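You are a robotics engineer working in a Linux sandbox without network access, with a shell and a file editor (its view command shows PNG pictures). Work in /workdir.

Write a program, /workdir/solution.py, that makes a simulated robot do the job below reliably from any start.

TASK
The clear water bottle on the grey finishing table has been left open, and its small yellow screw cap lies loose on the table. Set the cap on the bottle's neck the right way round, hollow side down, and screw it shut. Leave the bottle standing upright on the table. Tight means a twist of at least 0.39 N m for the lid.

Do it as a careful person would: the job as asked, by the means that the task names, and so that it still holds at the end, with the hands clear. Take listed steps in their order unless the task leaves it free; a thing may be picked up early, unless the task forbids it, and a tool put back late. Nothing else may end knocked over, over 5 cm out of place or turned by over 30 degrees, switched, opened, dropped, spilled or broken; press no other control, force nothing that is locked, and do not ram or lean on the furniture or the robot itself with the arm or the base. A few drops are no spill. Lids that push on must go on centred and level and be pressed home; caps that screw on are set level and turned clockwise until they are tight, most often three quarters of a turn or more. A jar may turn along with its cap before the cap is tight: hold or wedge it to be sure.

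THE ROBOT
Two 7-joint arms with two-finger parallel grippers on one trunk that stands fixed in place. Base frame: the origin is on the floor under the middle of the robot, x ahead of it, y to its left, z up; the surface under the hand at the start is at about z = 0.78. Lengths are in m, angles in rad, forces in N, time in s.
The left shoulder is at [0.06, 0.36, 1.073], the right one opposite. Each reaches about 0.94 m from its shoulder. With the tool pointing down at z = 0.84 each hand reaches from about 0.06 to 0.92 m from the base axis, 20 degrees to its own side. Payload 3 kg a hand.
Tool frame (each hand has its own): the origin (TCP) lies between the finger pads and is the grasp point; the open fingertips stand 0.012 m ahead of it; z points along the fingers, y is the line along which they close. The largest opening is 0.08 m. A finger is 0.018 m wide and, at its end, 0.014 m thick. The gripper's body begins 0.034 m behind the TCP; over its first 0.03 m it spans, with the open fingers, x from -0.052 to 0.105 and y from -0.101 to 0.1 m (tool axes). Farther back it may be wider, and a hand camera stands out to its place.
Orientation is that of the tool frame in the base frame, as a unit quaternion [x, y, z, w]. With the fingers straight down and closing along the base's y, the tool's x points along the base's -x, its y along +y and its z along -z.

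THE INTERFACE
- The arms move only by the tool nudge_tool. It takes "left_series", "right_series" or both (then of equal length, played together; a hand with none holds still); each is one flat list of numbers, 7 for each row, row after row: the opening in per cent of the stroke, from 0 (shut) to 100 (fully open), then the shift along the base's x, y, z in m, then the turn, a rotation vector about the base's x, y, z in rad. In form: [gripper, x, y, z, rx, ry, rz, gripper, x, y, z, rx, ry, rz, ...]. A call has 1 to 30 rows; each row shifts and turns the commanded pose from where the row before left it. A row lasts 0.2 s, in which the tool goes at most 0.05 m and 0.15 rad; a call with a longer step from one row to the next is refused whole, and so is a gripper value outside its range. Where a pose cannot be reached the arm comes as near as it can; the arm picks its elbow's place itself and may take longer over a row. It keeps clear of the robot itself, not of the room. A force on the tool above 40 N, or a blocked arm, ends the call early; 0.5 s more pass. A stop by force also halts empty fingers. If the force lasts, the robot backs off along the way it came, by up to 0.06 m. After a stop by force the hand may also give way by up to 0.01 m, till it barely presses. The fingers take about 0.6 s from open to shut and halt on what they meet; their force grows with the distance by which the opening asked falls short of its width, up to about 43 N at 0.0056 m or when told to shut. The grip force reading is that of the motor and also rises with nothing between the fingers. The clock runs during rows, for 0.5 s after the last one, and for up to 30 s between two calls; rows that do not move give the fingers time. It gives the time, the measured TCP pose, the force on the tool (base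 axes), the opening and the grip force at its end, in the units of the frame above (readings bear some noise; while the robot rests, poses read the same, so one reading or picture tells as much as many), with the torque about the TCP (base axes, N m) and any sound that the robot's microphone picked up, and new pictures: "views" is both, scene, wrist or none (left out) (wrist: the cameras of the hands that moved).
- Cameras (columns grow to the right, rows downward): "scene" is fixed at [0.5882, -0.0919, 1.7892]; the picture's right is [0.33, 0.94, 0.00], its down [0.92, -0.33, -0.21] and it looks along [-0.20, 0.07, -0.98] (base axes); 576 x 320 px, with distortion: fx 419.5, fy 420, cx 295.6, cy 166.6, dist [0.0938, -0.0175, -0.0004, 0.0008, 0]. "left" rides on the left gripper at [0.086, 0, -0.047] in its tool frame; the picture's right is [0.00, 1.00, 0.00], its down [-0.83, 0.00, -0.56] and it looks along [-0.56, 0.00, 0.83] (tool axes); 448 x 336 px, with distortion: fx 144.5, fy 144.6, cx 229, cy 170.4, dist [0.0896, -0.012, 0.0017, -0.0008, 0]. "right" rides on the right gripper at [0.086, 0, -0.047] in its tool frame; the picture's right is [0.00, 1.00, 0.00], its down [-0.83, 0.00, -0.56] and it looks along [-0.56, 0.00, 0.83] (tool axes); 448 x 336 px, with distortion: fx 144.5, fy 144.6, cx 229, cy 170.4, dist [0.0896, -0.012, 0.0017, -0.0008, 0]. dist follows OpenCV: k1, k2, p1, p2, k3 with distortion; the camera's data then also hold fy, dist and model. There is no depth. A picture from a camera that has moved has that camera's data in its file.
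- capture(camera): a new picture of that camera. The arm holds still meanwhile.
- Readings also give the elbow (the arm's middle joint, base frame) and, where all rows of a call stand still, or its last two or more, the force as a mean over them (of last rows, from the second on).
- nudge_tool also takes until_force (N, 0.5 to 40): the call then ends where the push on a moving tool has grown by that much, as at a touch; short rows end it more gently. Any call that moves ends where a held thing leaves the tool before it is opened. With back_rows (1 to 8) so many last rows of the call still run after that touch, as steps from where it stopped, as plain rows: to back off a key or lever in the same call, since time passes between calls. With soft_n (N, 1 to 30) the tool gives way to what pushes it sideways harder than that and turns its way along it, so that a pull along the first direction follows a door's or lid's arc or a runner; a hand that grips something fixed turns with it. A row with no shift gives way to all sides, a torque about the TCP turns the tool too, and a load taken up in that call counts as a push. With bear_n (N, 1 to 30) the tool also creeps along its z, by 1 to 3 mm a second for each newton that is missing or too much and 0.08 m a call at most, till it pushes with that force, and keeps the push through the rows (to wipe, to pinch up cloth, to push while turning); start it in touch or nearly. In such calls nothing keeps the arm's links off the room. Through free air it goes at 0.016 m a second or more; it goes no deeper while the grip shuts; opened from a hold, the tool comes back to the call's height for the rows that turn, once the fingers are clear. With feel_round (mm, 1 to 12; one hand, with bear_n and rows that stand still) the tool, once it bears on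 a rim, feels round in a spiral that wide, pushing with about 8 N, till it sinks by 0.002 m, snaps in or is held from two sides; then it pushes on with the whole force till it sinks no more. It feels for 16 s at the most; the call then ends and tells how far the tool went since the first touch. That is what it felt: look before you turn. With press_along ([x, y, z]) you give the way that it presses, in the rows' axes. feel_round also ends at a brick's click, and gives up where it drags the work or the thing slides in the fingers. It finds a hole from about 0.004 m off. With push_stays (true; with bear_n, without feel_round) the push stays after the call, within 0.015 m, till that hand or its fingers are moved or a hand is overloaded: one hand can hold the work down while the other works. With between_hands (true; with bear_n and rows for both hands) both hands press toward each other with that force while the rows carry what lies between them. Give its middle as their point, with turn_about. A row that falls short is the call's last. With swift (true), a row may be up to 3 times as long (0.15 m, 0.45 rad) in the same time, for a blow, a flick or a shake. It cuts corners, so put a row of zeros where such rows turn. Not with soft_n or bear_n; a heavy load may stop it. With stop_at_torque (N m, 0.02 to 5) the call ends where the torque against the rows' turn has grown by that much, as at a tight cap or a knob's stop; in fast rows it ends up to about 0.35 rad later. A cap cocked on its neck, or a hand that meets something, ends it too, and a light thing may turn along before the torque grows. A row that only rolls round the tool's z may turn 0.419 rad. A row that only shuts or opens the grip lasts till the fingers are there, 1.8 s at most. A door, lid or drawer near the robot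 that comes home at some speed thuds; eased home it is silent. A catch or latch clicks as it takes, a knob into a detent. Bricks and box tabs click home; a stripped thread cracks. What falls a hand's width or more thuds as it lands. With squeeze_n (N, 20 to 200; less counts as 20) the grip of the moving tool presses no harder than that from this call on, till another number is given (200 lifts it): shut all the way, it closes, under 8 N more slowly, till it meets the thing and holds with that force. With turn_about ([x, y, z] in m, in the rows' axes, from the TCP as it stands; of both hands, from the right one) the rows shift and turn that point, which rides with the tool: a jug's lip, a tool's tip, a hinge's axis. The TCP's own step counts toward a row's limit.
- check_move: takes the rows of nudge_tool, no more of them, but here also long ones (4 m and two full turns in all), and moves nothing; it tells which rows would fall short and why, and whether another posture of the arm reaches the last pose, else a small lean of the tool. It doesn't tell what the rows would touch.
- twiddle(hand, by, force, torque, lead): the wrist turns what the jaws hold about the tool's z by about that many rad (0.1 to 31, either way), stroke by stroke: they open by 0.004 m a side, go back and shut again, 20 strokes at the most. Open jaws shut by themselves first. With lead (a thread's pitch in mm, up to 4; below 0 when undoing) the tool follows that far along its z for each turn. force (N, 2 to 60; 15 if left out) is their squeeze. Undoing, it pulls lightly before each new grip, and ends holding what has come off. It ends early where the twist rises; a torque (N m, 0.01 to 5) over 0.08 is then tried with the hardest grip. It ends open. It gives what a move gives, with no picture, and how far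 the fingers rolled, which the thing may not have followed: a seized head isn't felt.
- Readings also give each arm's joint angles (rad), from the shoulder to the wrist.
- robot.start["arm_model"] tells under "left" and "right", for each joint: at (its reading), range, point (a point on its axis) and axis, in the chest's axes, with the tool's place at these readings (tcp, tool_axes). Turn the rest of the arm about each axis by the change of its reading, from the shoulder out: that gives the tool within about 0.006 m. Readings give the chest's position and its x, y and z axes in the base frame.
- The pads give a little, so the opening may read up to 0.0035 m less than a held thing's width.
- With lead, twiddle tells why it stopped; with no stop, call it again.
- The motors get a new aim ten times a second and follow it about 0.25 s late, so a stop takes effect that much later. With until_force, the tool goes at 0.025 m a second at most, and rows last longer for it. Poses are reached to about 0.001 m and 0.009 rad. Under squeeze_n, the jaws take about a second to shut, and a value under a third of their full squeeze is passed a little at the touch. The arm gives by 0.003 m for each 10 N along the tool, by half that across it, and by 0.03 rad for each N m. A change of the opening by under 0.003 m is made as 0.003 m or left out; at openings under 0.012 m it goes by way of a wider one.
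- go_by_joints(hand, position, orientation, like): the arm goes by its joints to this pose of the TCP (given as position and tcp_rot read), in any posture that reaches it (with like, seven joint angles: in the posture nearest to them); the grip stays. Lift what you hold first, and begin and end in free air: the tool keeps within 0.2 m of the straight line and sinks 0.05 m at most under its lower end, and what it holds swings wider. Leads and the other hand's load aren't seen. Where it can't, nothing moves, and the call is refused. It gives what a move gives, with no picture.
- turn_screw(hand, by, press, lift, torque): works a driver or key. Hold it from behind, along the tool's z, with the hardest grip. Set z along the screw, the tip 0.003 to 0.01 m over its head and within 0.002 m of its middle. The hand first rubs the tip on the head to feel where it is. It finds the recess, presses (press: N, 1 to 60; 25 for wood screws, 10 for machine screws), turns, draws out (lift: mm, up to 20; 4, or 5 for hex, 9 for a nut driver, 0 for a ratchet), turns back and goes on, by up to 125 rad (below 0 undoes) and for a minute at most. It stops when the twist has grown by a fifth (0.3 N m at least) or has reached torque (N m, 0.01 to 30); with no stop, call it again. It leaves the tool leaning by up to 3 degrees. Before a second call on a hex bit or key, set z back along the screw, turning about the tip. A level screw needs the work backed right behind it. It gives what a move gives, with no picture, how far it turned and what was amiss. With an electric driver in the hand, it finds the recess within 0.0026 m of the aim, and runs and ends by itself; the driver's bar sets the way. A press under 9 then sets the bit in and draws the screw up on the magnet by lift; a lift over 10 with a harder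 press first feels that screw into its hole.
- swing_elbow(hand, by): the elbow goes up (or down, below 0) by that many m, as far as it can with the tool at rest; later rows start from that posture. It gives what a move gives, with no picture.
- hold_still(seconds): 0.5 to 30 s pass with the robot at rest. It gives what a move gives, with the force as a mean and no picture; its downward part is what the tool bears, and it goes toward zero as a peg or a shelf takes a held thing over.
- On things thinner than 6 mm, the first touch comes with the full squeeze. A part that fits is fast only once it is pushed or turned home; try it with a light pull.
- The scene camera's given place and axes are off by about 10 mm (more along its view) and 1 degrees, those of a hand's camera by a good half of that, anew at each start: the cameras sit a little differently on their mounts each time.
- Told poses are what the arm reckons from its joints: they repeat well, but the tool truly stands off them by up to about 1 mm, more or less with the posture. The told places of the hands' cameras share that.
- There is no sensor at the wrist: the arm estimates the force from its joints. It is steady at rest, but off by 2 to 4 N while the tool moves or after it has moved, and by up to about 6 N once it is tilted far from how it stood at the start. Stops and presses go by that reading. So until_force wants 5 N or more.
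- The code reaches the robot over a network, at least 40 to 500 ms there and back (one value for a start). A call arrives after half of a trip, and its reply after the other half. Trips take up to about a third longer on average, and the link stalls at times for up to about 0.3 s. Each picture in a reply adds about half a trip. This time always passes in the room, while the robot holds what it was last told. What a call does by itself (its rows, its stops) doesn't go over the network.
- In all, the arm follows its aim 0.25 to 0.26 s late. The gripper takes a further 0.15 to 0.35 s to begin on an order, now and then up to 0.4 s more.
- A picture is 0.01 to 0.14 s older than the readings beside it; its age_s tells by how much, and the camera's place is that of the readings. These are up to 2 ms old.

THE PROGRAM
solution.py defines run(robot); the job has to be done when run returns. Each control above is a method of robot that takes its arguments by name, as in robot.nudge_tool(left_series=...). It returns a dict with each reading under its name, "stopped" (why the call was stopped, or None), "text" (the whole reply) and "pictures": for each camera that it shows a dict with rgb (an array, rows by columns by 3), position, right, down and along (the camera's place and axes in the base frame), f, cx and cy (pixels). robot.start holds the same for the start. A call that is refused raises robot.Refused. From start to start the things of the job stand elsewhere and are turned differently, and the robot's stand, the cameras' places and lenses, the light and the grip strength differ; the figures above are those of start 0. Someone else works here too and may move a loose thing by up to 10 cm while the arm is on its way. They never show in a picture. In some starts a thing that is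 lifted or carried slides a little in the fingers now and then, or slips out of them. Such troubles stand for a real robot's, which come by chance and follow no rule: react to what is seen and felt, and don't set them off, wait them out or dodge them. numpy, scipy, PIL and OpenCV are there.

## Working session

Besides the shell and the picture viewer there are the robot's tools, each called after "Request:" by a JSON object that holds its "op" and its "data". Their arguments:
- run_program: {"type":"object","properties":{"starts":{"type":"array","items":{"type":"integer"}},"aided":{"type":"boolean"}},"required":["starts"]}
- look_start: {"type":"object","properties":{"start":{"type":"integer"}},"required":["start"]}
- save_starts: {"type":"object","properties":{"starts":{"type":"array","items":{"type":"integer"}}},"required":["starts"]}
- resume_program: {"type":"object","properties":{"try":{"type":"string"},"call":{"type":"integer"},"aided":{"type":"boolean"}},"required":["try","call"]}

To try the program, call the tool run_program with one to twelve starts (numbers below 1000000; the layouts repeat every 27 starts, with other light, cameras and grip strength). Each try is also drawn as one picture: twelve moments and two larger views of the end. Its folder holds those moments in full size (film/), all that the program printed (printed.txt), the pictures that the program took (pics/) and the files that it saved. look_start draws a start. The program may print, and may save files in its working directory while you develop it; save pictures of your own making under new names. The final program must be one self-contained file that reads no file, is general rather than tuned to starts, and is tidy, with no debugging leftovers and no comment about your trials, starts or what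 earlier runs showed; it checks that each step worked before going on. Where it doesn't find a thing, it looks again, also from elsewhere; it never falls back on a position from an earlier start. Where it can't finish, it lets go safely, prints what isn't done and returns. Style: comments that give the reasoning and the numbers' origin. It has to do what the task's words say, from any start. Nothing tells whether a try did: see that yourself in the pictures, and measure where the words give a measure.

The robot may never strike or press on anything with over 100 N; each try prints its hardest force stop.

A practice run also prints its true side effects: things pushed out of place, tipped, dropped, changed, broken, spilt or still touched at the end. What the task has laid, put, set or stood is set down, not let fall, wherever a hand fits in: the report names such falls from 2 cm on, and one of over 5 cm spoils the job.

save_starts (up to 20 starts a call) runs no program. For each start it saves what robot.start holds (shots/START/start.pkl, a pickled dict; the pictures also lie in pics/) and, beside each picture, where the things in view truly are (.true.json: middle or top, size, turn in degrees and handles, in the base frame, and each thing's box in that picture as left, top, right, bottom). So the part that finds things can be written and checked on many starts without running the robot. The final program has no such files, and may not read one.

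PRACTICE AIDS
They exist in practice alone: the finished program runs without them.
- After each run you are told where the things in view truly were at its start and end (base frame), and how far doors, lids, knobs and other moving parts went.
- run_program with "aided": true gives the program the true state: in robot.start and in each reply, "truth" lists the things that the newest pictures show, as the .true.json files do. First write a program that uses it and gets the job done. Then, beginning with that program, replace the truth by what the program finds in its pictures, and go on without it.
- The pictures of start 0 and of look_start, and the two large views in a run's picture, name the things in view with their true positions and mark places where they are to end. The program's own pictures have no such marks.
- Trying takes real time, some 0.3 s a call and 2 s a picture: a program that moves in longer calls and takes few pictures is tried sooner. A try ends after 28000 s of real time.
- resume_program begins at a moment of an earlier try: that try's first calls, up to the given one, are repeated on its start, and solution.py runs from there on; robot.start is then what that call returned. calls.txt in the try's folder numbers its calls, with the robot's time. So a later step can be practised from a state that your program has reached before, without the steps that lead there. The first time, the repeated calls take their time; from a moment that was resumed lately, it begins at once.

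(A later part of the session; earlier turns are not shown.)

Request:
{"op": "run_program", "data": {"starts": [160,161,162,163,164,165,166,167,168,169,170,171], "aided": true}}

```text
start 160: the program ran to its end; ended at 510 s after 287 calls; force stops 1, the hardest at 48 N; side effects: none; picture: runs/031_start160/film.png
truly, at the start (base frame, m): water bottle middle [0.567, -0.288, 0.909], turned 125.0 degrees; drink flask middle [0.62, 0.025, 0.906], turned -177.0 degrees
truly, at the end (base frame, m): water bottle middle [0.566, -0.287, 0.909], turned 124.0 degrees; lid middle [0.566, -0.287, 1.035], turned -54.0 degrees
survey; SHOVE calib [ 0.09 -0.01]
Trouble: the right camera saw the bottle's ring too seldom.
survey; saw cap [0.8264 0.0884] 0.78 true (array([0.823, 0.085, 0.786]), 0)
SHOVE pick [0.05 0.06]
pick_cap L45/35; Trouble: the cap is not where it was.
survey; saw cap [0.8222 0.0867] 0.78 true (array([0.823, 0.085, 0.786]), 0)
pick_cap L45/35; SHOVE seat [ 0.05 -0.05]
lay_cap L45/35; carry bottle R158/0; Trouble: the bottle is elsewhere than planned.
pick_cap L45/35; seat_cap L78/35; SHOVE screw [0.08 0.  ]
screw L36/-90 R117/0; Trouble: the left hand was stopped: stopped in row 7 (left hand): the force on the tool passed its limit at 48 N (the readings are from after the stop); the commanded pose is now the measured one.
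survey; saw cap None 1.03175 true (array([ 0.566, -0.287,  1.038]), 0)
screw R49/-90 L76/20; Done: the bottle is screwed shut.
end: {'cap': ([0.566, -0.287, 1.035], 0)} ['stroke 252 True False', 'stroke 279 False True']

start 161: the program ran to its end; ended at 382 s after 214 calls; force stops 1, the hardest at 57 N; side effects: none; picture: runs/031_start161/film.png
truly, at the start (base frame, m): water bottle middle [0.662, -0.199, 0.909], turned -37.0 degrees; drink flask middle [0.404, -0.098, 0.906], turned -91.0 degrees; lid middle [0.421, 0.072, 0.786], turned -91.0 degrees
truly, at the end (base frame, m): water bottle middle [0.661, -0.199, 0.909], turned -37.0 degrees
survey; SHOVE calib [0.05 0.02]
Trouble: the right camera saw the bottle's ring too seldom.
survey; saw cap [0.4191 0.0731] 0.78 true (array([0.421, 0.072, 0.786]), 0)
SHOVE pick [-0.09  0.03]
pick_cap R42/0; Trouble: the cap is elsewhere than planned.
pick_cap R45/0; SHOVE seat [0.05 0.05]
seat_cap R114/0; Trouble: the bottle is elsewhere than planned.
seat_cap R114/0; SHOVE screw [-0.02  0.1 ]
screw R44/-90 L117/0; Trouble: the right hand was stopped: stopped in row 7 (right hand): the force on the tool passed its limit at 57 N (the readings are from after the stop); the commanded pose is now the measured one.
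survey; saw cap None 1.03175 true (array([ 0.662, -0.199,  1.038]), 0)
screw L43/-90 R117/0; Done: the bottle is screwed shut.
end: {'cap': ([0.661, -0.199, 1.035], 0)} ['stroke 255 True False', 'stroke 271 False True']

start 162: the program ran to its end; ended at 310 s after 170 calls; force stops 0; side effects: none; picture: runs/031_start162/film.png
truly, at the start (base frame, m): water bottle middle [0.592, -0.098, 0.909], turned 159.0 degrees; drink flask middle [0.317, -0.127, 0.906], turned -94.0 degrees; lid middle [0.442, 0.034, 0.786], turned -94.0 degrees; statement stack middle [0.698, 0.107, 0.825], turned -90.0 degrees
truly, at the end (base frame, m): water bottle middle [0.592, -0.098, 0.909], turned 159.0 degrees
survey; SHOVE pick [-0.  -0.1]
pick_cap L28/0; Trouble: the cap is elsewhere than planned.
pick_cap L50/0; SHOVE seat [-0.05 -0.07]
seat_cap L112/0; Trouble: the bottle is elsewhere than planned.
seat_cap L114/0; SHOVE screw [ 0.02 -0.06]
screw R43/-90 L117/0; Trouble: the bottle seems to have been moved.
survey; saw cap None 1.03175 true (array([ 0.592, -0.097,  1.038]), 0)
screw R43/-90 L117/0; Done: the bottle is screwed shut.
end: {'cap': ([0.592, -0.098, 1.035], 0)} ['stroke 252 True False', 'stroke 271 False True']

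start 163: the program ran to its end; ended at 748 s after 469 calls; force stops 0; side effects: none; picture: runs/031_start163/film.png
truly, at the start (base frame, m): water bottle middle [0.683, -0.132, 0.909], turned 131.0 degrees; drink flask middle [0.605, -0.058, 0.906], turned -133.0 degrees
truly, at the end (base frame, m): water bottle middle [0.683, -0.133, 0.909], turned 130.0 degrees
survey; Trouble: the left camera saw the bottle's ring too seldom.
survey; saw cap [0.734  0.1516] 0.78 true (array([0.734, 0.154, 0.786]), 0)
SHOVE calib [0.04 0.05]
Trouble: the right camera saw the bottle's ring too seldom.
survey; saw cap [0.7263 0.1482] 0.78 true (array([0.734, 0.154, 0.786]), 0)
pick_cap L56/25; Trouble: what was held has left the fingers.
survey; saw cap [0.6967 0.2207] 0.78 true (array([0.698, 0.218, 0.786]), 180)
pick_cap L56/25; SHOVE seat [ 0.07 -0.04]
turn_over L70/-65 R84/90; Trouble: what was held has left the fingers.
survey; saw cap [0.6771 0.1892] 0.78 true (array([0.677, 0.186, 0.786]), 180)
pick_cap R59/15; Trouble: what was held has left the fingers.
survey; saw cap [0.6739 0.1924] 0.78 true (array([0.672, 0.187, 0.796]), 90)
pick_cap R60/15; topple_cap L69/0; Trouble: the cap stood on its side.
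survey; saw cap [0.6455 0.181 ] 0.78 true (array([0.649, 0.18 , 0.786]), 180)
pick_cap R59/15; turn_over R48/101 L98/-73; seat_cap L48/25; SHOVE screw [0.02 0.05]
screw R25/-90 L43/20; Trouble: the bottle is elsewhere than planned.
screw R30/-90 L34/20; Trouble: the bottle is elsewhere than planned.
screw R40/-90 L50/20; Done: the bottle is screwed shut.
end: {'cap': ([0.683, -0.133, 1.035], 0)} ['stroke 261 True False', 'stroke 272 False True']

start 164: the program ran to its end; ended at 434 s after 233 calls; force stops 0; side effects: none; picture: runs/031_start164/film.png
truly, at the start (base frame, m): water bottle middle [0.706, -0.144, 0.909], turned -81.0 degrees; drink flask middle [0.559, 0.011, 0.906], turned -179.0 degrees
truly, at the end (base frame, m): water bottle middle [0.704, -0.143, 0.909], turned -82.0 degrees
survey; SHOVE calib [-0.04 -0.03]
Trouble: the right camera saw the bottle's ring too seldom.
survey; saw cap [0.8282 0.0536] 0.78 true (array([0.83 , 0.067, 0.786]), 0)
SHOVE pick [-0.06  0.02]
pick_cap L45/35; Trouble: the cap is elsewhere than planned.
pick_cap L45/35; SHOVE seat [-0.06 -0.05]
seat_cap L107/35; Trouble: the bottle is not where it was.
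survey; saw cap None 0.78 true (array([0.665, 0.214, 1.194]), 35)
seat_cap L98/35; SHOVE screw [-0.08 -0.  ]
screw R43/-90 L64/0; Trouble: the bottle is elsewhere than planned.
screw L38/-90 R95/0; Done: the bottle is screwed shut.
end: {'cap': ([0.704, -0.143, 1.035], 0)} ['stroke 250 True False', 'stroke 269 False True']

start 165: the program ran to its end; ended at 471 s after 256 calls; force stops 0; side effects: none; picture: runs/031_start165/film.png
truly, at the start (base frame, m): water bottle middle [0.674, -0.098, 0.909], turned 31.0 degrees; drink flask middle [0.553, 0.122, 0.906], turned -132.0 degrees; lid middle [0.73, 0.191, 0.786], turned -132.0 degrees
truly, at the end (base frame, m): water bottle middle [0.671, -0.094, 0.909], turned 30.0 degrees
survey; SHOVE calib [0.06 0.04]
Trouble: the right camera saw the bottle's ring too seldom.
survey; saw cap [0.7316 0.1882] 0.78 true (array([0.73 , 0.191, 0.786]), 0)
SHOVE pick [0.09 0.05]
pick_cap L45/35; Trouble: the cap is elsewhere than planned.
pick_cap L38/25; SHOVE seat [-0.07  0.05]
seat_cap L77/25; Trouble: the bottle is elsewhere than planned.
seat_cap L113/25; SHOVE screw [0.07 0.05]
screw R42/-90 L112/20; Trouble: the bottle is elsewhere than planned.
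screw R46/-90 L111/0; Trouble: the bottle is elsewhere than planned.
screw L42/-90 R111/0; Done: the bottle is screwed shut.
end: {'cap': ([0.671, -0.094, 1.035], 0)} ['stroke 267 True False', 'stroke 294 False True']

start 166: the program ran to its end; ended at 366 s after 263 calls; force stops 1, the hardest at 40 N; side effects: none; picture: runs/031_start166/film.png
truly, at the start (base frame, m): water bottle middle [0.741, 0.046, 0.909], turned -168.0 degrees; drink flask middle [0.503, -0.07, 0.906], turned -87.0 degrees; lid middle [0.442, 0.16, 0.786], turned -87.0 degrees; statement stack middle [0.687, 0.262, 0.825], turned -83.0 degrees
truly, at the end (base frame, m): water bottle middle [0.718, 0.087, 0.909], turned -168.0 degrees
survey; SHOVE calib [-0.   -0.09]
Trouble: the right camera saw the bottle's ring too seldom.
survey; saw cap [0.4419 0.1581] 0.78 true (array([0.442, 0.16 , 0.786]), 0)
pick_cap L58/0; SHOVE seat [ 0.04 -0.08]
lay_cap L60/0; Trouble: what was held has left the fingers.
survey; saw cap [0.3404 0.1539] 0.78 true (array([0.359, 0.138, 0.793]), 163)
pick_cap L60/15; turn_over L102/-79 R33/107; seat_cap R113/25; SHOVE screw [-0.01 -0.07]
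screw L43/-90 R110/0; Trouble: the left hand was stopped: stopped in row 8 (left hand): the force on the tool passed its limit at 40 N (the readings are from after the stop); the commanded pose is now the measured one.
survey; saw cap [0.8972 0.1494] 0.78 true (array([0.896, 0.149, 0.787]), 178)
Trouble: no clear way to do the job was found.
survey; saw cap [0.8964 0.1486] 0.78 true (array([0.896, 0.149, 0.787]), 178)
Trouble: no clear way to do the job was found.
survey; saw cap [0.8967 0.1507] 0.78 true (array([0.896, 0.149, 0.787]), 178)
Trouble: no clear way to do the job was found.
survey; saw cap [0.8971 0.1491] 0.78 true (array([0.896, 0.149, 0.787]), 178)
Trouble: no clear way to do the job was found.
Not done: the cap is not on the bottle.
end: {'cap': ([0.896, 0.149, 0.787], 178)} []

start 167: the program ran to its end; ended at 266 s after 189 calls; force stops 0; side effects: none; picture: runs/031_start167/film.png
truly, at the start (base frame, m): water bottle middle [0.573, 0.003, 0.909], turned 98.0 degrees; drink flask middle [0.422, -0.055, 0.906], turned -96.0 degrees; lid middle [0.466, 0.112, 0.786], turned -96.0 degrees; statement stack middle [0.724, 0.176, 0.825], turned -92.0 degrees; statement stack middle [0.724, 0.176, 0.795], turned -96.0 degrees
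truly, at the end (base frame, m): water bottle middle [0.573, 0.003, 0.909], turned 98.0 degrees
survey; Trouble: the right camera saw the bottle's ring too seldom.
survey; saw cap [0.4621 0.1137] 0.78 true (array([0.466, 0.112, 0.786]), 0)
Trouble: the right camera saw the bottle's ring too seldom.
survey; saw cap [0.4649 0.1108] 0.78 true (array([0.466, 0.112, 0.786]), 0)
Trouble: the right camera saw the bottle's ring too seldom.
survey; saw cap [0.4654 0.1105] 0.78 true (array([0.466, 0.112, 0.786]), 0)
Trouble: the right camera saw the bottle's ring too seldom.
Not done: the cap is not on the bottle.
end: {'cap': ([0.466, 0.112, 0.786], 0)} []

start 168: the program ran to its end; ended at 419 s after 260 calls; force stops 0; side effects: none; picture: runs/031_start168/film.png
truly, at the start (base frame, m): water bottle middle [0.864, 0.055, 0.909], turned 18.0 degrees; drink flask middle [0.542, 0.326, 0.906], turned -139.0 degrees
truly, at the end (base frame, m): water bottle middle [0.863, 0.056, 0.909], turned 16.0 degrees; drink flask middle [0.542, 0.326, 0.906], turned -139.0 degrees
survey; SHOVE calib [-0.07 -0.05]
Trouble: the right camera saw the bottle's ring too seldom.
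survey; saw cap [0.6849 0.5023] 0.78 true ()
SHOVE pick [ 0.   -0.06]
pick_cap L37/42; Trouble: the cap is elsewhere than planned.
pick_cap L37/42; seat_cap L108/42; screw R32/90 L106/40; Done: the bottle is screwed shut.
end: {'cap': ([0.863, 0.056, 1.035], 0)} ['stroke 253 True False', 'stroke 277 False True']

start 169: the program ran to its end; ended at 486 s after 254 calls; force stops 0; side effects: none; picture: runs/031_start169/film.png
truly, at the start (base frame, m): water bottle middle [0.633, -0.305, 0.909], turned 91.0 degrees; drink flask middle [0.683, 0.042, 0.906], turned 177.0 degrees
truly, at the end (base frame, m): water bottle middle [0.633, -0.305, 0.909], turned 86.0 degrees; lid middle [0.633, -0.305, 1.035], turned 176.0 degrees
survey; SHOVE pick [ 0.07 -0.03]
Trouble: no clear way to do the job was found.
survey; saw cap [ 0.8442 -0.0523] 0.78 true (array([ 0.848, -0.048,  0.786]), 0)
carry flask L131/0; Trouble: what was held has left the fingers.
survey; saw cap [ 0.8445 -0.0519] 0.78 true (array([ 0.848, -0.048,  0.786]), 0)
carry flask L135/0; pick_cap R25/25; Trouble: the cap is elsewhere than planned.
pick_cap R20/35; seat_cap R110/35; SHOVE screw [0.05 0.06]
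screw L43/-90 R117/0; Trouble: the bottle is elsewhere than planned.
screw L42/-90 R117/0; carry flask L131/0; Trouble: what was held has left the fingers.
Done: the bottle is screwed shut.
end: {'cap': ([0.633, -0.305, 1.035], 0)} ['stroke 254 True False', 'stroke 273 False True']

start 170: the program ran to its end; ended at 539 s after 272 calls; force stops 0; side effects: none; picture: runs/031_start170/film.png
truly, at the start (base frame, m): water bottle middle [0.582, 0.002, 0.909], turned -25.0 degrees; drink flask middle [0.668, 0.146, 0.906], turned -173.0 degrees
truly, at the end (base frame, m): water bottle middle [0.582, 0.002, 0.909], turned -26.0 degrees
survey; SHOVE calib [0.07 0.05]
Trouble: the right camera saw the bottle's ring too seldom.
survey; saw cap [0.8468 0.0913] 0.78 true (array([0.845, 0.096, 0.786]), 0)
SHOVE pick [0.05 0.06]
carry flask L56/20; pick_cap L56/25; Trouble: the cap is elsewhere than planned.
pick_cap L45/35; seat_cap L66/35; SHOVE screw [0.05 0.  ]
screw L49/-90 R52/20; Trouble: the bottle is elsewhere than planned.
screw L42/-90 R54/0; Trouble: the bottle is elsewhere than planned.
screw L42/-90 R61/0; carry flask L54/20; Done: the bottle is screwed shut.
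end: {'cap': ([0.582, 0.002, 1.035], 0)} ['stroke 264 True False', 'stroke 274 False True']

start 171: the program ran to its end; ended at 404 s after 267 calls; force stops 0; side effects: none; picture: runs/031_start171/film.png
truly, at the start (base frame, m): water bottle middle [0.707, -0.202, 0.909], turned 118.0 degrees; drink flask middle [0.688, 0.043, 0.906], turned -176.0 degrees
truly, at the end (base frame, m): water bottle middle [0.706, -0.201, 0.909], turned 117.0 degrees
survey; SHOVE calib [-0.03  0.05]
Trouble: the right camera saw the bottle's ring too seldom.
survey; saw cap [0.8575 0.0718] 0.78 true (array([0.856, 0.069, 0.786]), 0)
pick_cap L26/50; seat_cap L79/50; SHOVE screw [ 0.04 -0.03]
screw R44/-90 L54/60; Trouble: the bottle is elsewhere than planned.
screw L43/-90 R117/0; Trouble: the bottle seems to have been moved.
survey; saw cap None 1.03175 true (array([ 0.706, -0.202,  1.038]), 0)
screw R44/-90 L99/40; Done: the bottle is screwed shut.
end: {'cap': ([0.706, -0.201, 1.035], 0)} ['stroke 252 True False', 'stroke 279 False True']
```

```bash
cd /workdir; cat mk.sh; wc -l src/*; cat src/p0_head.py src/p1a_eyes.py
```

```text
#!/bin/sh
cd /workdir; cat src/p*.py > solution.py; [ "$1" = final ] || cat dev/hook.py >> solution.py; python -m py_compile solution.py && python -m pyflakes solution.py 2>/dev/null; wc -l solution.py
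   70 src/p0_head.py
  207 src/p1a_eyes.py
  124 src/p1b_fits.py
  144 src/p2_arms.py
  380 src/p3_plan.py
  117 src/p4_body.py
  456 src/p5_job.py
 1498 total
"""Screw the loose yellow cap onto the clear water bottle."""
import collections
import contextlib
import copy
import itertools

import cv2
import numpy as np
from scipy import ndimage, sparse
from scipy.optimize import least_squares
from scipy.spatial.transform import Rotation

HANDS = ("left", "right")
OTHER = {"left": "right", "right": "left"}
UP = np.array([0.0, 0.0, 1.0])

TABLE = 0.78
CAP_R, CAP_H = 0.0148, 0.0125
BOTTLE_R, BOTTLE_H = 0.0375, 0.258
RING_R, RING_Z = 0.015, TABLE + 0.2445
FLASK_R, FLASK_H = 0.038, 0.252
FLASK_PROFILE = ((0.01, 0.030), (0.05, 0.031), (0.10, 0.028), (0.16, 0.034), (0.21, 0.020), (0.245, 0.019))
FLASK_OUTLINE = ((0.003, 0.031), (0.02, 0.035), (0.05, 0.0345), (0.135, 0.036), (0.152, 0.037), (0.17, 0.036),
                 (0.225, 0.022), (0.245, 0.0215), (0.252, 0.019))
CLUTTER_H = 0.06
SHEET = np.array([0.21, 0.297])
SHAPES = {"bottle": ((BOTTLE_R, TABLE + 0.195), (0.028, TABLE + 0.222), (0.018, TABLE + 0.265)),
          "flask": ((FLASK_R + 0.002, TABLE + 0.19), (0.033, TABLE + 0.212), (0.025, TABLE + FLASK_H)),
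          "cap": ((CAP_R, TABLE + CAP_H),)}

SEATED_Z = TABLE + BOTTLE_H
CARRY_Z = {"bottle": TABLE + 0.25, "flask": TABLE + 0.24}
CARRY_WIDTH = {"bottle": 0.028, "flask": 0.0455}
SURVEY_PLACES = ((0.42, 0.21, 1.22, 0), (0.66, 0.21, 1.2, 0), (0.76, 0.17, 1.2, 0.6), (0.6, 0.45, 1.22, 0.6),
                 (0.5, 0.16, 1.28, 0.6))
LEAD = 0.0035 / (2 * np.pi)
TOUCH = 6
LIFT = 0.03
HOVER = 0.022
CAP_SQUEEZE = 25
TIGHT = 0.39
SIGHTINGS = ((0.1, 0, 0), (0.1, 0, 1), (0.01, -0.04, 1), (0.01, 0.07, 0.4), (0, 0, 0), (0.01, -0.04, -0.4),
             (0.01, 0.06, -1), (0.1, 0, -1))
PICK_LEANS = np.radians([0, 15, 25, -15, 35, 42, 50])
OPEN, CAP_OPEN = 0.08, 0.056
CAMERA = np.array([0.086, 0, -0.047])
CLEAR, ROOMY = 0.02, 0.05
SLACK = 0.15
LEEWAY = 0.04
TRAVEL_Z = TABLE + 0.33

CELL = 0.002
GRID_X, GRID_Y = np.arange(0.15, 1.10, CELL), np.arange(-0.65, 0.80, CELL)


def unit(v):
    return v / np.linalg.norm(v, axis=-1, keepdims=True)


def at(xy, z):
    return np.array([xy[0], xy[1], z], float)


def turn(rotvec):
    return Rotation.from_rotvec(rotvec).as_matrix()


def turn_between(a, b):
    return Rotation.from_matrix(b @ np.swapaxes(a, -1, -2)).as_rotvec()


Found = collections.namedtuple("Found", "xy score")


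class View:
    def __init__(self, camera, picture):
        self.camera = camera
        self.told_place = np.array(picture["position"], float)
        self.told_axes = Rotation.from_matrix(np.array([picture[k] for k in ("right", "down", "along")]).T).as_matrix()
        self.focal = np.array([picture["f"], picture.get("fy", picture["f"])], float)
        self.middle = np.array([picture["cx"], picture["cy"]], float)
        self.dist = np.array(picture.get("dist", np.zeros(5)), float)
        self.finger_row = int(self.middle[1] + 0.33 * self.focal[1])
        self.correct(np.zeros(6))
        rgb = np.asarray(picture["rgb"], np.float32)[..., :3]
        self.size = np.array(rgb.shape[1::-1])
        self.glare = rgb.min(2) > 249
        top = rgb.max(2)
        grey = (top - rgb.min(2) < 0.25 * top) & (top >= np.percentile(top, 60)) & (top < 250)
        cast = np.median(rgb[grey], axis=0) if grey.any() else np.ones(3, np.float32)
        self.rgb = rgb * (cast.mean() / cast)
        r, g, b = np.moveaxis(self.rgb, 2, 0)
        self.yellow = np.minimum(r, g) - b
        self.level = self.rgb.max(2) + 15
        self.purple = (np.minimum(r, b) - g > 0.08 * self.level) & (b - g > 0.2 * self.level)
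        self.violet = 100 * (b - g) / self.level

    def correct(self, mount):
        self.place = self.told_place + self.told_axes @ mount[:3]
        self.axes = self.told_axes @ turn(mount[3:])

    def project(self, points):
        c = (points - self.place) @ self.axes
        depth = np.maximum(c[..., 2], 1e-3)
        x, y = c[..., 0] / depth, c[..., 1] / depth
        r2 = np.minimum(x * x + y * y, 5.0)
        k1, k2, p1, p2, k3 = self.dist
        radial = 1 + r2 * (k1 + r2 * (k2 + r2 * k3))
        u = x * radial + 2 * p1 * x * y + p2 * (r2 + 2 * x * x)
        v = y * radial + 2 * p2 * x * y + p1 * (r2 + 2 * y * y)
        uv = np.stack([u, v], -1) * self.focal + self.middle
        return np.where(c[..., 2:] > 1e-3, uv, -1e4)

    def on_plane(self, uv, z):
        matrix = np.array([[self.focal[0], 0, self.middle[0]], [0, self.focal[1], self.middle[1]], [0, 0, 1]])
        x, y = cv2.undistortPoints(np.array(uv, float).reshape(1, 1, 2), matrix, self.dist).ravel()
        ray = self.axes @ [x, y, 1]
        return self.place + ray * (z - self.place[2]) / min(ray[2], -1e-6)

    def shows(self, uv, border=0):
        return np.all((uv >= border) & (uv <= self.size - 1 - border), axis=-1)

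    def sample(self, image, uv):
        uv = np.clip(uv, -1e4, 1e4).astype(np.float32)
        flat = uv if uv.ndim == 3 else uv.reshape(1, -1, 2)
        return cv2.remap(image.astype(np.float32), flat, None, cv2.INTER_LINEAR).reshape(uv.shape[:-1])

    def grid_pixels(self, z, step=1):
        x, y = np.meshgrid(GRID_X[::step], GRID_Y[::step], indexing="ij")
        return self.project(np.stack([x, y, np.full_like(x, z)], -1))


def circle(centre, radius, count=48, axis=UP):
    a = unit(np.cross(axis, [1.0, 0, 0] if abs(axis[0]) < 0.9 else [0, 1.0, 0]))
    angle = np.arange(count)[:, None] * 2 * np.pi / count
    return centre + radius * (np.cos(angle) * a + np.sin(angle) * np.cross(axis, a))


def rims(middle, axis=UP, grown=0):
    return np.vstack([circle(middle + s * (CAP_H / 2 + grown) * axis, CAP_R + grown, 120, axis) for s in (-1, 1)])


def band(inner, outer, cell=CELL):
    n = int(np.ceil(outer / cell))
    r = cell * np.hypot(*np.mgrid[-n:n + 1, -n:n + 1])
    kernel = ((r >= inner) & (r <= outer)).astype(np.float32)
    return kernel / kernel.sum()


def peaks(score, least, count=4, step=1):
    score, found = score.copy(), []
    while len(found) < count and score.max() > least:
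        i, j = np.unravel_index(score.argmax(), score.shape)
        found.append((np.array([GRID_X[i * step], GRID_Y[j * step]]), float(score[i, j])))
        n = int(0.04 / (CELL * step))
        score[max(i - n, 0):i + n + 1, max(j - n, 0):j + n + 1] = -np.inf
    return found


def pooled(views, spot):
    findings = [(xy, score * (0.3 if view.camera == "scene" else 1)) for view in views for xy, score in spot(view)]
    best = Found(None, 0)
    for here, _ in findings:
        places, scores = (np.array(a) for a in zip(*(f for f in findings if np.linalg.norm(f[0] - here) < 0.03)))
        middle = np.average(places, axis=0, weights=scores ** 2)
        score = np.sum(scores / (1 + np.sum((places - middle) ** 2, 1) / 0.015 ** 2))
        best = max(best, Found(middle, score), key=lambda found: found.score)
    return best


def spot_caps(view, z=TABLE + CAP_H / 2):
    tint, found = view.yellow / view.level, []
    for least in (0.3, 0.19, 0.11):
        count, labels, stats, middles = cv2.connectedComponentsWithStats((tint > least).astype(np.uint8))
        for k in 1 + np.flatnonzero(stats[1:, 4] >= 6):
            place = view.on_plane(middles[k], z)
            if not (GRID_X[0] < place[0] < GRID_X[-1] and GRID_Y[0] < place[1] < GRID_Y[-1]) \
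                    or any(np.linalg.norm(place[:2] - xy) < 0.02 for xy, _ in found):
                continue
            outline = view.project(rims(place))
            expected = cv2.contourArea(cv2.convexHull(outline.astype(np.float32)))
            hull = cv2.convexHull(np.argwhere(labels == k).astype(np.float32))
            if 0.6 < stats[k, 4] / max(expected, 1) < 1.8 and stats[k, 4] > 0.85 * cv2.contourArea(hull) \
                    and view.shows(outline).all():
                around = view.sample(tint, view.project(circle(place, 2.2 * CAP_R)))
                contrast = np.percentile(tint[labels == k], 75) - 2 * np.median(np.abs(around))
                if contrast > 0.1:
                    found.append((place[:2], float(contrast)))
    return found


def spot_rings(view):
    uv = view.grid_pixels(RING_Z)
    tint = view.sample(np.clip(view.yellow / view.level, 0, 0.4), uv)
    on = cv2.filter2D(tint, -1, band(RING_R - 0.003, RING_R + 0.002))
    inside = cv2.filter2D(tint, -1, band(0, RING_R - 0.008))
    outside = cv2.filter2D(tint, -1, band(RING_R + 0.007, RING_R + 0.014))
    return peaks(np.where(view.shows(uv, 4), on - 0.7 * inside - 1.5 * outside, 0), 0.025)


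def spot_flask(views):
    step, votes = 2, 0
    for view in views:
        hits = [cv2.filter2D(view.sample(view.purple, view.grid_pixels(TABLE + h, step)), -1,
                             band(0.6 * r, r, CELL * step)) for h, r in FLASK_PROFILE]
        votes = votes + np.mean(hits, axis=0) ** 2 * (0.3 if view.camera == "scene" else 1)
    found = peaks(cv2.GaussianBlur(votes, (0, 0), 1), 0.25, 1, step)
    return found[0][0] if found else None


def outside_sheet(offsets, yaw):
    return np.max(np.abs(offsets @ turn(yaw * UP)[:2, :2]) - SHEET / 2, axis=-1)


def spot_stack(views):
    slopes = seen = 0
    for view in views:
        uv = view.grid_pixels(TABLE + CLUTTER_H)
        inside = view.shows(uv, 6) & (uv[..., 1] < view.finger_row)
        slope = np.array(np.gradient(cv2.GaussianBlur(view.sample(np.log(view.rgb.mean(2) + 10), uv), (0, 0), 1.5)))
        slopes, seen = slopes + inside * slope / (np.hypot(*slope) + 0.006), seen + inside
    inflow = -sum(np.gradient(slopes[k] / np.maximum(seen, 2), axis=k) for k in (0, 1))
    offsets, stack, least = CELL * np.moveaxis(np.mgrid[-95:96, -95:96], 0, -1), None, 0.33
    for yaw in np.radians(range(0, 180, 2)):
        sheet = (outside_sheet(offsets, yaw) < 0) * CELL / (2 * SHEET.sum())
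        for xy, score in peaks(cv2.filter2D(inflow, -1, sheet, borderType=cv2.BORDER_CONSTANT), least, 1):
            stack, least = (xy, yaw), score
    return stack


def map_table(views, things):
    x, y = np.meshgrid(GRID_X, GRID_Y, indexing="ij")
    seeds = np.zeros(x.shape, bool)
    for xy in things.values():
        seeds |= np.abs(np.hypot(x - xy[0], y - xy[1]) - 0.055) < 0.01
    patches = []
    for view in views:
        smooth = cv2.GaussianBlur(view.rgb, (0, 0), 1.2)
        light = np.log(smooth.mean(2) + 10)
        slope = np.hypot(cv2.Sobel(light, -1, 1, 0), cv2.Sobel(light, -1, 0, 1)) / 8
        calm = (slope < 0.014) & (np.ptp(smooth, axis=2) < 0.13 * smooth.max(2)) & ~view.glare
        hidden = (view.purple | view.glare).astype(np.uint8)
        for radius, top in SHAPES["bottle"] if "bottle" in things else ():
            ends = np.vstack([circle(at(things["bottle"], z), radius + 0.004) for z in (TABLE, top)])
            cv2.fillConvexPoly(hidden, cv2.convexHull(view.project(ends).astype(np.int32)), 1)
        hidden[view.finger_row:] = 1
        labels = cv2.connectedComponents(ndimage.binary_opening(calm).astype(np.uint8), connectivity=4)[1]
        uv = view.grid_pixels(TABLE)
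        inside = view.shows(uv, 2) & (view.sample(ndimage.maximum_filter(hidden, 9), uv) == 0)
        patches.append((labels, inside, tuple(np.round(uv[inside]).astype(int).T[::-1])))
    seen = sum(inside.astype(int) for _, inside, _ in patches)
    for _ in range(3):
        yes = np.zeros(x.shape, int)
        for labels, inside, pixels in patches:
            hits = np.bincount(labels[pixels][seeds[inside]], minlength=labels.max() + 1)
            hits[0] = 0
            cells = np.bincount(labels[pixels], minlength=labels.max() + 1)
            table = ((hits >= 100) & ((hits == hits.max()) | (hits > 0.5 * cells)))[labels]
            yes[inside] += ndimage.minimum_filter(ndimage.maximum_filter(table, 7), 5)[pixels]
        seeds = (yes >= 2) | (yes > 0.4 * seen)
    parts, _ = ndimage.label(ndimage.minimum_filter((yes >= 2) & (yes > 0.4 * seen), 5))
    outline = np.zeros(x.shape, np.uint8)
    main = np.bincount(parts.ravel())[parts] * (parts > 0) > 0.15 ** 2 / CELL ** 2
    if main.any():
        cv2.fillConvexPoly(outline, cv2.convexHull(np.argwhere(main)[:, ::-1].astype(np.int32)), 1)
    outline = ndimage.maximum_filter(outline, 5) > 0
    unseen = (yes == 0) & (seen < 2)
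    for name, xy in things.items():
        unseen |= np.hypot(x - xy[0], y - xy[1]) < SHAPES[name][0][0] + 0.02
    bare = (seeds | ~outline)[tuple(ndimage.distance_transform_edt(unseen, return_indices=True)[1])]
    lumps, _ = ndimage.label(ndimage.binary_opening(outline & ~bare, iterations=2))
    clutter = (lumps > 0) & (np.bincount(lumps.ravel())[lumps] >= 0.075 ** 2 / CELL ** 2)
    stack = spot_stack(views)
    if stack:
        outside = outside_sheet(np.stack([x, y], -1) - stack[0], stack[1])
        clutter = (clutter & (outside > 0.08)) | (outside < 0.008)
    return clutter, outline | clutter
```

```bash
cd /workdir; cat src/p1b_fits.py src/p2_arms.py
```

```text
Fit = collections.namedtuple("Fit", "values support")


def fit_outline(view, image, shape, guess, doubt, towards=None, ridge=False, reach=6):
    angles = np.linspace(-np.pi, np.pi, 48, endpoint=False)
    if towards is not None:
        ends = view.project(shape(guess).mean(0) + np.array([0 * towards, 0.002 * towards]))
        angles = np.arctan2(*(ends[1] - ends[0])[::-1]) + np.linspace(-1.8, 1.8, 36)
    normals = np.stack([np.cos(angles), np.sin(angles)], -1)

    def outline(values):
        uv = view.project(shape(values))
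        return uv[(uv @ normals.T).argmax(0)]

    values, doubt = np.array(guess, float), np.array(doubt, float)
    for span in (reach, reach, max(reach / 2, 4), 4, 3, 3, 3):
        points, across = outline(values), np.arange(-span, span + 0.1, 0.5)
        profiles = view.sample(image, points[:, None] + normals[:, None] * across[:, None])
        if ridge:
            signal = profiles - np.maximum(profiles[:, :1], profiles[:, -1:])
            strength = signal.max(1)
        else:
            signal = -np.gradient(profiles, axis=1)
            strength = profiles[:, :3].mean(1) - profiles[:, -3:].mean(1)
        signal = np.clip(signal, 0, None) ** 2 + 1e-9
        offsets = signal @ across / signal.sum(1)
        slopes = np.stack([np.sum((outline(values + 0.05 * step) - points) * normals, 1) / 0.05
                           for step in np.diag(doubt)], 1)
        trust = np.clip(strength / max(np.median(strength), 5), 0, 1) * view.shows(points, span)
        change = np.zeros(len(values))
        for scale in span, span / 3, span / 6:
            weights = (trust / (1 + ((offsets - slopes @ change) / scale) ** 2) / 0.5) ** 2
            change = np.linalg.solve(slopes.T * weights @ slopes + np.eye(len(values)),
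                                     slopes.T * weights @ offsets - (values - guess) / doubt)
        values = values + change * doubt
    return Fit(values, np.mean((strength > 8) & (np.abs(offsets) < 0.9) & view.shows(points, 2)))


def nearest(findings, xy, reach):
    close = [(score, place) for place, score in findings if np.linalg.norm(place - xy) < reach]
    return max(close, key=lambda f: f[0])[1] if close else None


def measure_ring(view, near, reach=0.03):
    rough = nearest(spot_rings(view), near, reach)
    if rough is None:
        return None
    for pixels in 4, 8:
        fit = fit_outline(view, view.yellow, lambda v: circle(at(v, RING_Z), v[2], 120), [*rough, RING_R],
                          [0.01, 0.01, 0.001], unit(at(view.place[:2] - rough, 0)), ridge=True, reach=pixels)
        view.fit = fit
        if fit.support > 0.6 and abs(fit.values[2] - RING_R) < 0.002:
            return fit.values[:2]
    return None


def measure_cap(view, near, z=TABLE + CAP_H / 2, reach=0.03):
    rough = nearest(spot_caps(view, z), near, reach)
    if rough is None:
        return None
    towards = unit(at(rough - view.place[:2], 0)) if z > RING_Z else None
    fit = fit_outline(view, view.yellow, lambda v: rims(at(v, z), grown=v[2]), [*rough, 0], [0.01, 0.01, 0.0005],
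                      towards)
    view.fit = fit
    return fit.values[:2] if fit.support > 0.6 and abs(fit.values[2]) < 0.0015 else None


def measure_standing_cap(view, near, z):
    def shape(v):
        height = CAP_R * np.cos(v[3]) + CAP_H / 2 * abs(np.sin(v[3]))
        return rims(at(v, z + height), turn(v[2] * UP) @ [np.cos(v[3]), 0, np.sin(v[3])], v[4])

    fit = max((fit_outline(view, 100 * view.yellow / view.level, shape, [*near, yaw, 0, 0],
                           [0.01, 0.01, 0.3, 0.1, 0.0005], reach=16)
               for yaw in np.radians(range(0, 180, 30))), key=lambda fit: fit.support)
    view.fit = fit
    return fit.values[:3] if fit.support > 0.75 and abs(fit.values[3]) < 0.8 and abs(fit.values[4]) < 0.0015 else None


def measure_flask(view, near, reach=0.03):
    def shape(v):
        return np.vstack([circle(at(v, TABLE + height), radius + v[2], 72) for height, radius in FLASK_OUTLINE])

    rough = near if reach < 0.05 else spot_flask([view])
    if rough is None:
        return None
    fit = fit_outline(view, view.violet, shape, [*rough, 0], [0.02, 0.02, 0.001], reach=16)
    view.fit = fit
    return fit.values[:2] if fit.support > 0.3 and np.linalg.norm(fit.values[:2] - near) < reach else None


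def measure_held_cap(view, tcp, axes, middle, lean):
    frame = turn([0, -lean, 0])

    def shape(v):
        return rims(tcp + axes @ (middle + frame @ v[:3]), axes @ turn([0, v[3], 0]) @ frame[:, 2], v[4])

    fit = fit_outline(view, view.yellow, shape, np.zeros(5), [0.003, 0.001, 0.006, 0.1, 0.0005], reach=14)
    view.fit = fit
    return fit.values[[0, 2, 3]] if fit.support > 0.5 else None


def hollow_side_up(view, middle):
    face = np.vstack([circle(middle + CAP_H / 2 * UP, k * 0.16 * CAP_R, 6 * k) for k in range(1, 6)])
    yellow = view.sample(np.clip(view.yellow, 0, None), view.project(face))
    face = face[yellow >= 0.5 * np.percentile(yellow, 75)]
    shade = view.sample(view.rgb[..., :2].mean(2), view.project(face))
    dark, light = np.percentile(shade / (face @ np.linalg.lstsq(face, shade, rcond=None)[0]), [15, 80])
    return dark < 0.91 * light


def fit_mount(sightings):
    pixels = [view.project(at(xy, RING_Z)) for view, xy in sightings]

    def misses(values):
        for view, _ in sightings:
            view.correct(values[:6])
        seen = [view.project(at(values[6:], RING_Z)) - uv for (view, _), uv in zip(sightings, pixels)]
        return np.r_[np.ravel(seen) / 0.2, values[:3] / 0.008, values[3:6] / 0.008]

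    fit = least_squares(misses, np.r_[np.zeros(6), np.mean([xy for _, xy in sightings], 0)], x_scale=0.01)
    return fit.x[:6], fit.x[6:], 0.2 * np.abs(misses(fit.x)[:-6]).max()


def spin(axis, angle):
    """Rotation matrices about one axis for an array of angles."""
    k = np.cross(np.eye(3), axis)
    angle = np.asarray(angle)[..., None, None]
    return np.eye(3) + np.sin(angle) * k + (1 - np.cos(angle)) * (k @ k)


def apply(matrix, v):
    return (matrix @ v[..., None])[..., 0]


def angle_about(axis, u, v):
    return np.arctan2(np.cross(u, v) @ axis, np.sum(u * v, -1) - (u @ axis) * (v @ axis))


def two_angles(first, second, u, v, sign):
    a, b = v @ first, u @ second
    rest = np.sum(u * u, -1) - a * a - b * b
    via = a[..., None] * first + b[..., None] * second \
        + (sign * np.sqrt(np.where(rest > 0, rest, np.nan)))[..., None] * np.cross(first, second)
    return angle_about(first, via, v), angle_about(second, u, via)


def tool_axes(heading, lean, flipped=False):
    axes = turn(UP * heading) @ turn([0, -lean, 0]) @ np.diag([-1.0, 1, -1])
    return axes @ np.diag([-1.0, -1, 1]) if flipped else axes


class Arm:
    def __init__(self, hand, start):
        model = start["arm_model"][hand]
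        chest, origin = np.array(start["chest axes"]).T, np.array(start["chest position"])
        self.rest = np.array(model["at"])
        self.low, self.high = np.array(model["range"]).T
        self.points = np.array(model["point"]) @ chest.T + origin
        self.axes = unit(np.array(model["axis"]) @ chest.T)
        self.tcp = chest @ model["tcp"] + origin
        self.tool = Rotation.from_matrix(chest @ np.array(model["tool_axes"]).T).as_matrix()
        self.shoulder = self.points[0]
        self.hand, self.home = hand, self.rest
        self.parked = self.partner = None
        self.reserve, self.failures = 0.0, []
        self.side = 1 if hand == "left" else -1
        shoulder, upper, elbow, wrist = self.points[[0, 2, 3, 4]]
        back = self.axes[4] * np.sign(self.axes[4] @ (elbow - wrist))
        inner = -self.side * self.axes[5]
        balls = [(2, shoulder + f * (upper - shoulder), 0.07) for f in (0.4, 0.7, 1)]
        balls += [(3, elbow + s * self.axes[3], 0.062) for s in (-0.05, 0.05)]
        balls += [(4, wrist + a * back + b * inner, r) for a, b, r in (
            (0.384, 0, 0.062), (0.32, 0, 0.06), (0.26, 0, 0.058), (0.21, 0.02, 0.052), (0.16, 0.06, 0.042),
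            (0.11, 0.075, 0.04), (0.06, 0.078, 0.044), (0, 0.078, 0.05), (0.14, 0.02, 0.035))]
        balls += [(5, wrist + b * inner, 0.052) for b in (0.03, -0.015)]
        self.hand_from = len(balls) + 3
        motor = self.tcp - 0.207 * self.tool[:, 2]
        balls += [(5, (wrist + motor) / 2, 0.052), (5, motor - 0.005 * self.tool[:, 2], 0.05),
                  (5, motor + 0.04 * self.tool[:, 2], 0.048)]
        hand_balls = [(0, 0, -0.125, 0.047), (0, 0.06, -0.125, 0.028), (0, -0.06, -0.125, 0.028),
                      (-0.033, 0, -0.066, 0.02), (0.088, 0, -0.056, 0.023), (0.062, 0, -0.085, 0.016)]
        hand_balls += [(0, y, -0.069, 0.035) for y in (-0.07, -0.035, 0, 0.035, 0.07)]
        hand_balls += [(0, y, -0.051, 0.019) for y in (-0.087, 0.087)]
        balls += [(6, self.tcp + self.tool @ b[:3], b[3]) for b in hand_balls]
        self.ball_links = np.array([b[0] for b in balls])
        self.ball_middles = np.array([b[1] for b in balls])
        self.radii = np.array([b[2] for b in balls] + [0.016, 0.016, 0.011, 0.011])

    def links(self, q):
        rotation, shift, rotations, shifts = np.eye(3), np.zeros(3), [], []
        for i in range(7):
            joint = spin(self.axes[i], q[..., i] - self.rest[i])
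            shift = shift + apply(rotation, self.points[i] - joint @ self.points[i])
            rotation = rotation @ joint
            rotations.append(rotation)
            shifts.append(shift)
        return np.stack(rotations, -3), np.stack(shifts, -2)

    def pose(self, q):
        rotations, shifts = self.links(q)
        return rotations[..., 6, :, :] @ self.tcp + shifts[..., 6, :], rotations[..., 6, :, :] @ self.tool

    def balls(self, q, opening):
        rotations, shifts = self.links(q)
        fingers = [(0, s * (opening / 2 + out), z) for out, z in ((0.012, -0.019), (0.007, 0.002)) for s in (-1, 1)]
        middles = np.vstack([self.ball_middles, self.tcp + np.array(fingers) @ self.tool.T])
        links = np.r_[self.ball_links, [6] * 4]
        return apply(rotations[..., links, :, :], middles) + shifts[..., links, :]

    def obstacle(self, q, opening):
        middles = self.balls(q, opening).reshape(-1, 3)
        return middles, np.resize(self.radii, len(middles))

    def apart(self, a, b):
        return np.linalg.norm(self.balls(a, OPEN) - self.balls(b, OPEN), axis=-1).max()

    def slack(self, q):
        return np.minimum(np.minimum(q - self.low, self.high - q).min(-1), q[..., 3] - 0.55) - self.reserve

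    def postures(self, positions, orientations, roll=0):
        rolls = np.arange(self.low[6] + SLACK + roll, self.high[6] - SLACK - roll, 0.12)
        index = np.repeat(np.arange(len(positions)), len(rolls))
        q7 = np.tile(rolls, len(positions))
        shoulder, elbow, wrist = self.points[[0, 3, 4]]
        link6 = orientations[index] @ self.tool.T @ spin(self.axes[6], self.rest[6] - q7)
        span = positions[index] + link6 @ (wrist - self.tcp) - shoulder
        upper, fore = np.linalg.norm(shoulder - elbow), np.linalg.norm(wrist - elbow)
        cosine = (upper ** 2 + fore ** 2 - np.sum(span ** 2, -1)) / (2 * upper * fore)
        index, q7, link6, span, cosine = (a[np.abs(cosine) < 1] for a in (index, q7, link6, span, cosine))
        t4 = angle_about(self.axes[3], wrist - elbow, shoulder - elbow) % (2 * np.pi) - np.arccos(cosine)
        joint4 = spin(self.axes[3], t4)
        seen_from_6 = apply(np.swapaxes(link6, 1, 2), -span)
        seen_from_4 = np.swapaxes(joint4, 1, 2) @ (shoulder - elbow) + elbow - wrist
        found = []
        for wrist_sign in (1, -1):
            t5, t6 = two_angles(self.axes[4], self.axes[5], seen_from_6, seen_from_4, wrist_sign)
            link3 = link6 @ np.swapaxes(joint4 @ spin(self.axes[4], t5) @ spin(self.axes[5], t6), 1, 2)
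            for shoulder_sign in (1, -1):
                t1, t2 = two_angles(self.axes[0], self.axes[1], np.tile(self.axes[2], (len(t4), 1)),
                                    link3 @ self.axes[2], shoulder_sign)
                joint3 = np.swapaxes(spin(self.axes[0], t1) @ spin(self.axes[1], t2), 1, 2) @ link3
                t3 = angle_about(self.axes[2], self.axes[3], joint3 @ self.axes[3])
                found.append(np.stack([t1, t2, t3, t4, t5, t6, q7 - self.rest[6]], -1) + self.rest)
        q = self.low + (np.vstack(found) - self.low) % (2 * np.pi)
        good = self.slack(q) > SLACK
        return q[good], np.tile(index, 4)[good]

    def follow(self, q, position, orientation, steps):
        start, axes = self.pose(q)
        rotvec = turn_between(axes, orientation)
        path, missed = [], np.zeros(len(q))
        for k in np.arange(1, steps + 1) / steps:
            aim, aim_axes = start + k * (position - start), turn(k * rotvec) @ axes
            for _ in range(3):
                rotations, shifts = self.links(q)
                tcp = rotations[:, 6] @ self.tcp + shifts[:, 6]
                error = np.hstack([aim - tcp, turn_between(rotations[:, 6] @ self.tool, aim_axes)])
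                joint_axes = apply(rotations, self.axes)
                lever = tcp[:, None] - apply(rotations, self.points) - shifts
                jacobian = np.concatenate([np.cross(joint_axes, lever), joint_axes], -1)
                weights = np.linalg.solve(np.swapaxes(jacobian, 1, 2) @ jacobian + 1e-5 * np.eye(6), error[..., None])
                q = q + np.clip((jacobian @ weights)[..., 0], -0.4, 0.4)
            missed = np.maximum(missed, np.linalg.norm(error, axis=1))
            path.append(q)
        return np.array(path), missed < 0.003
```

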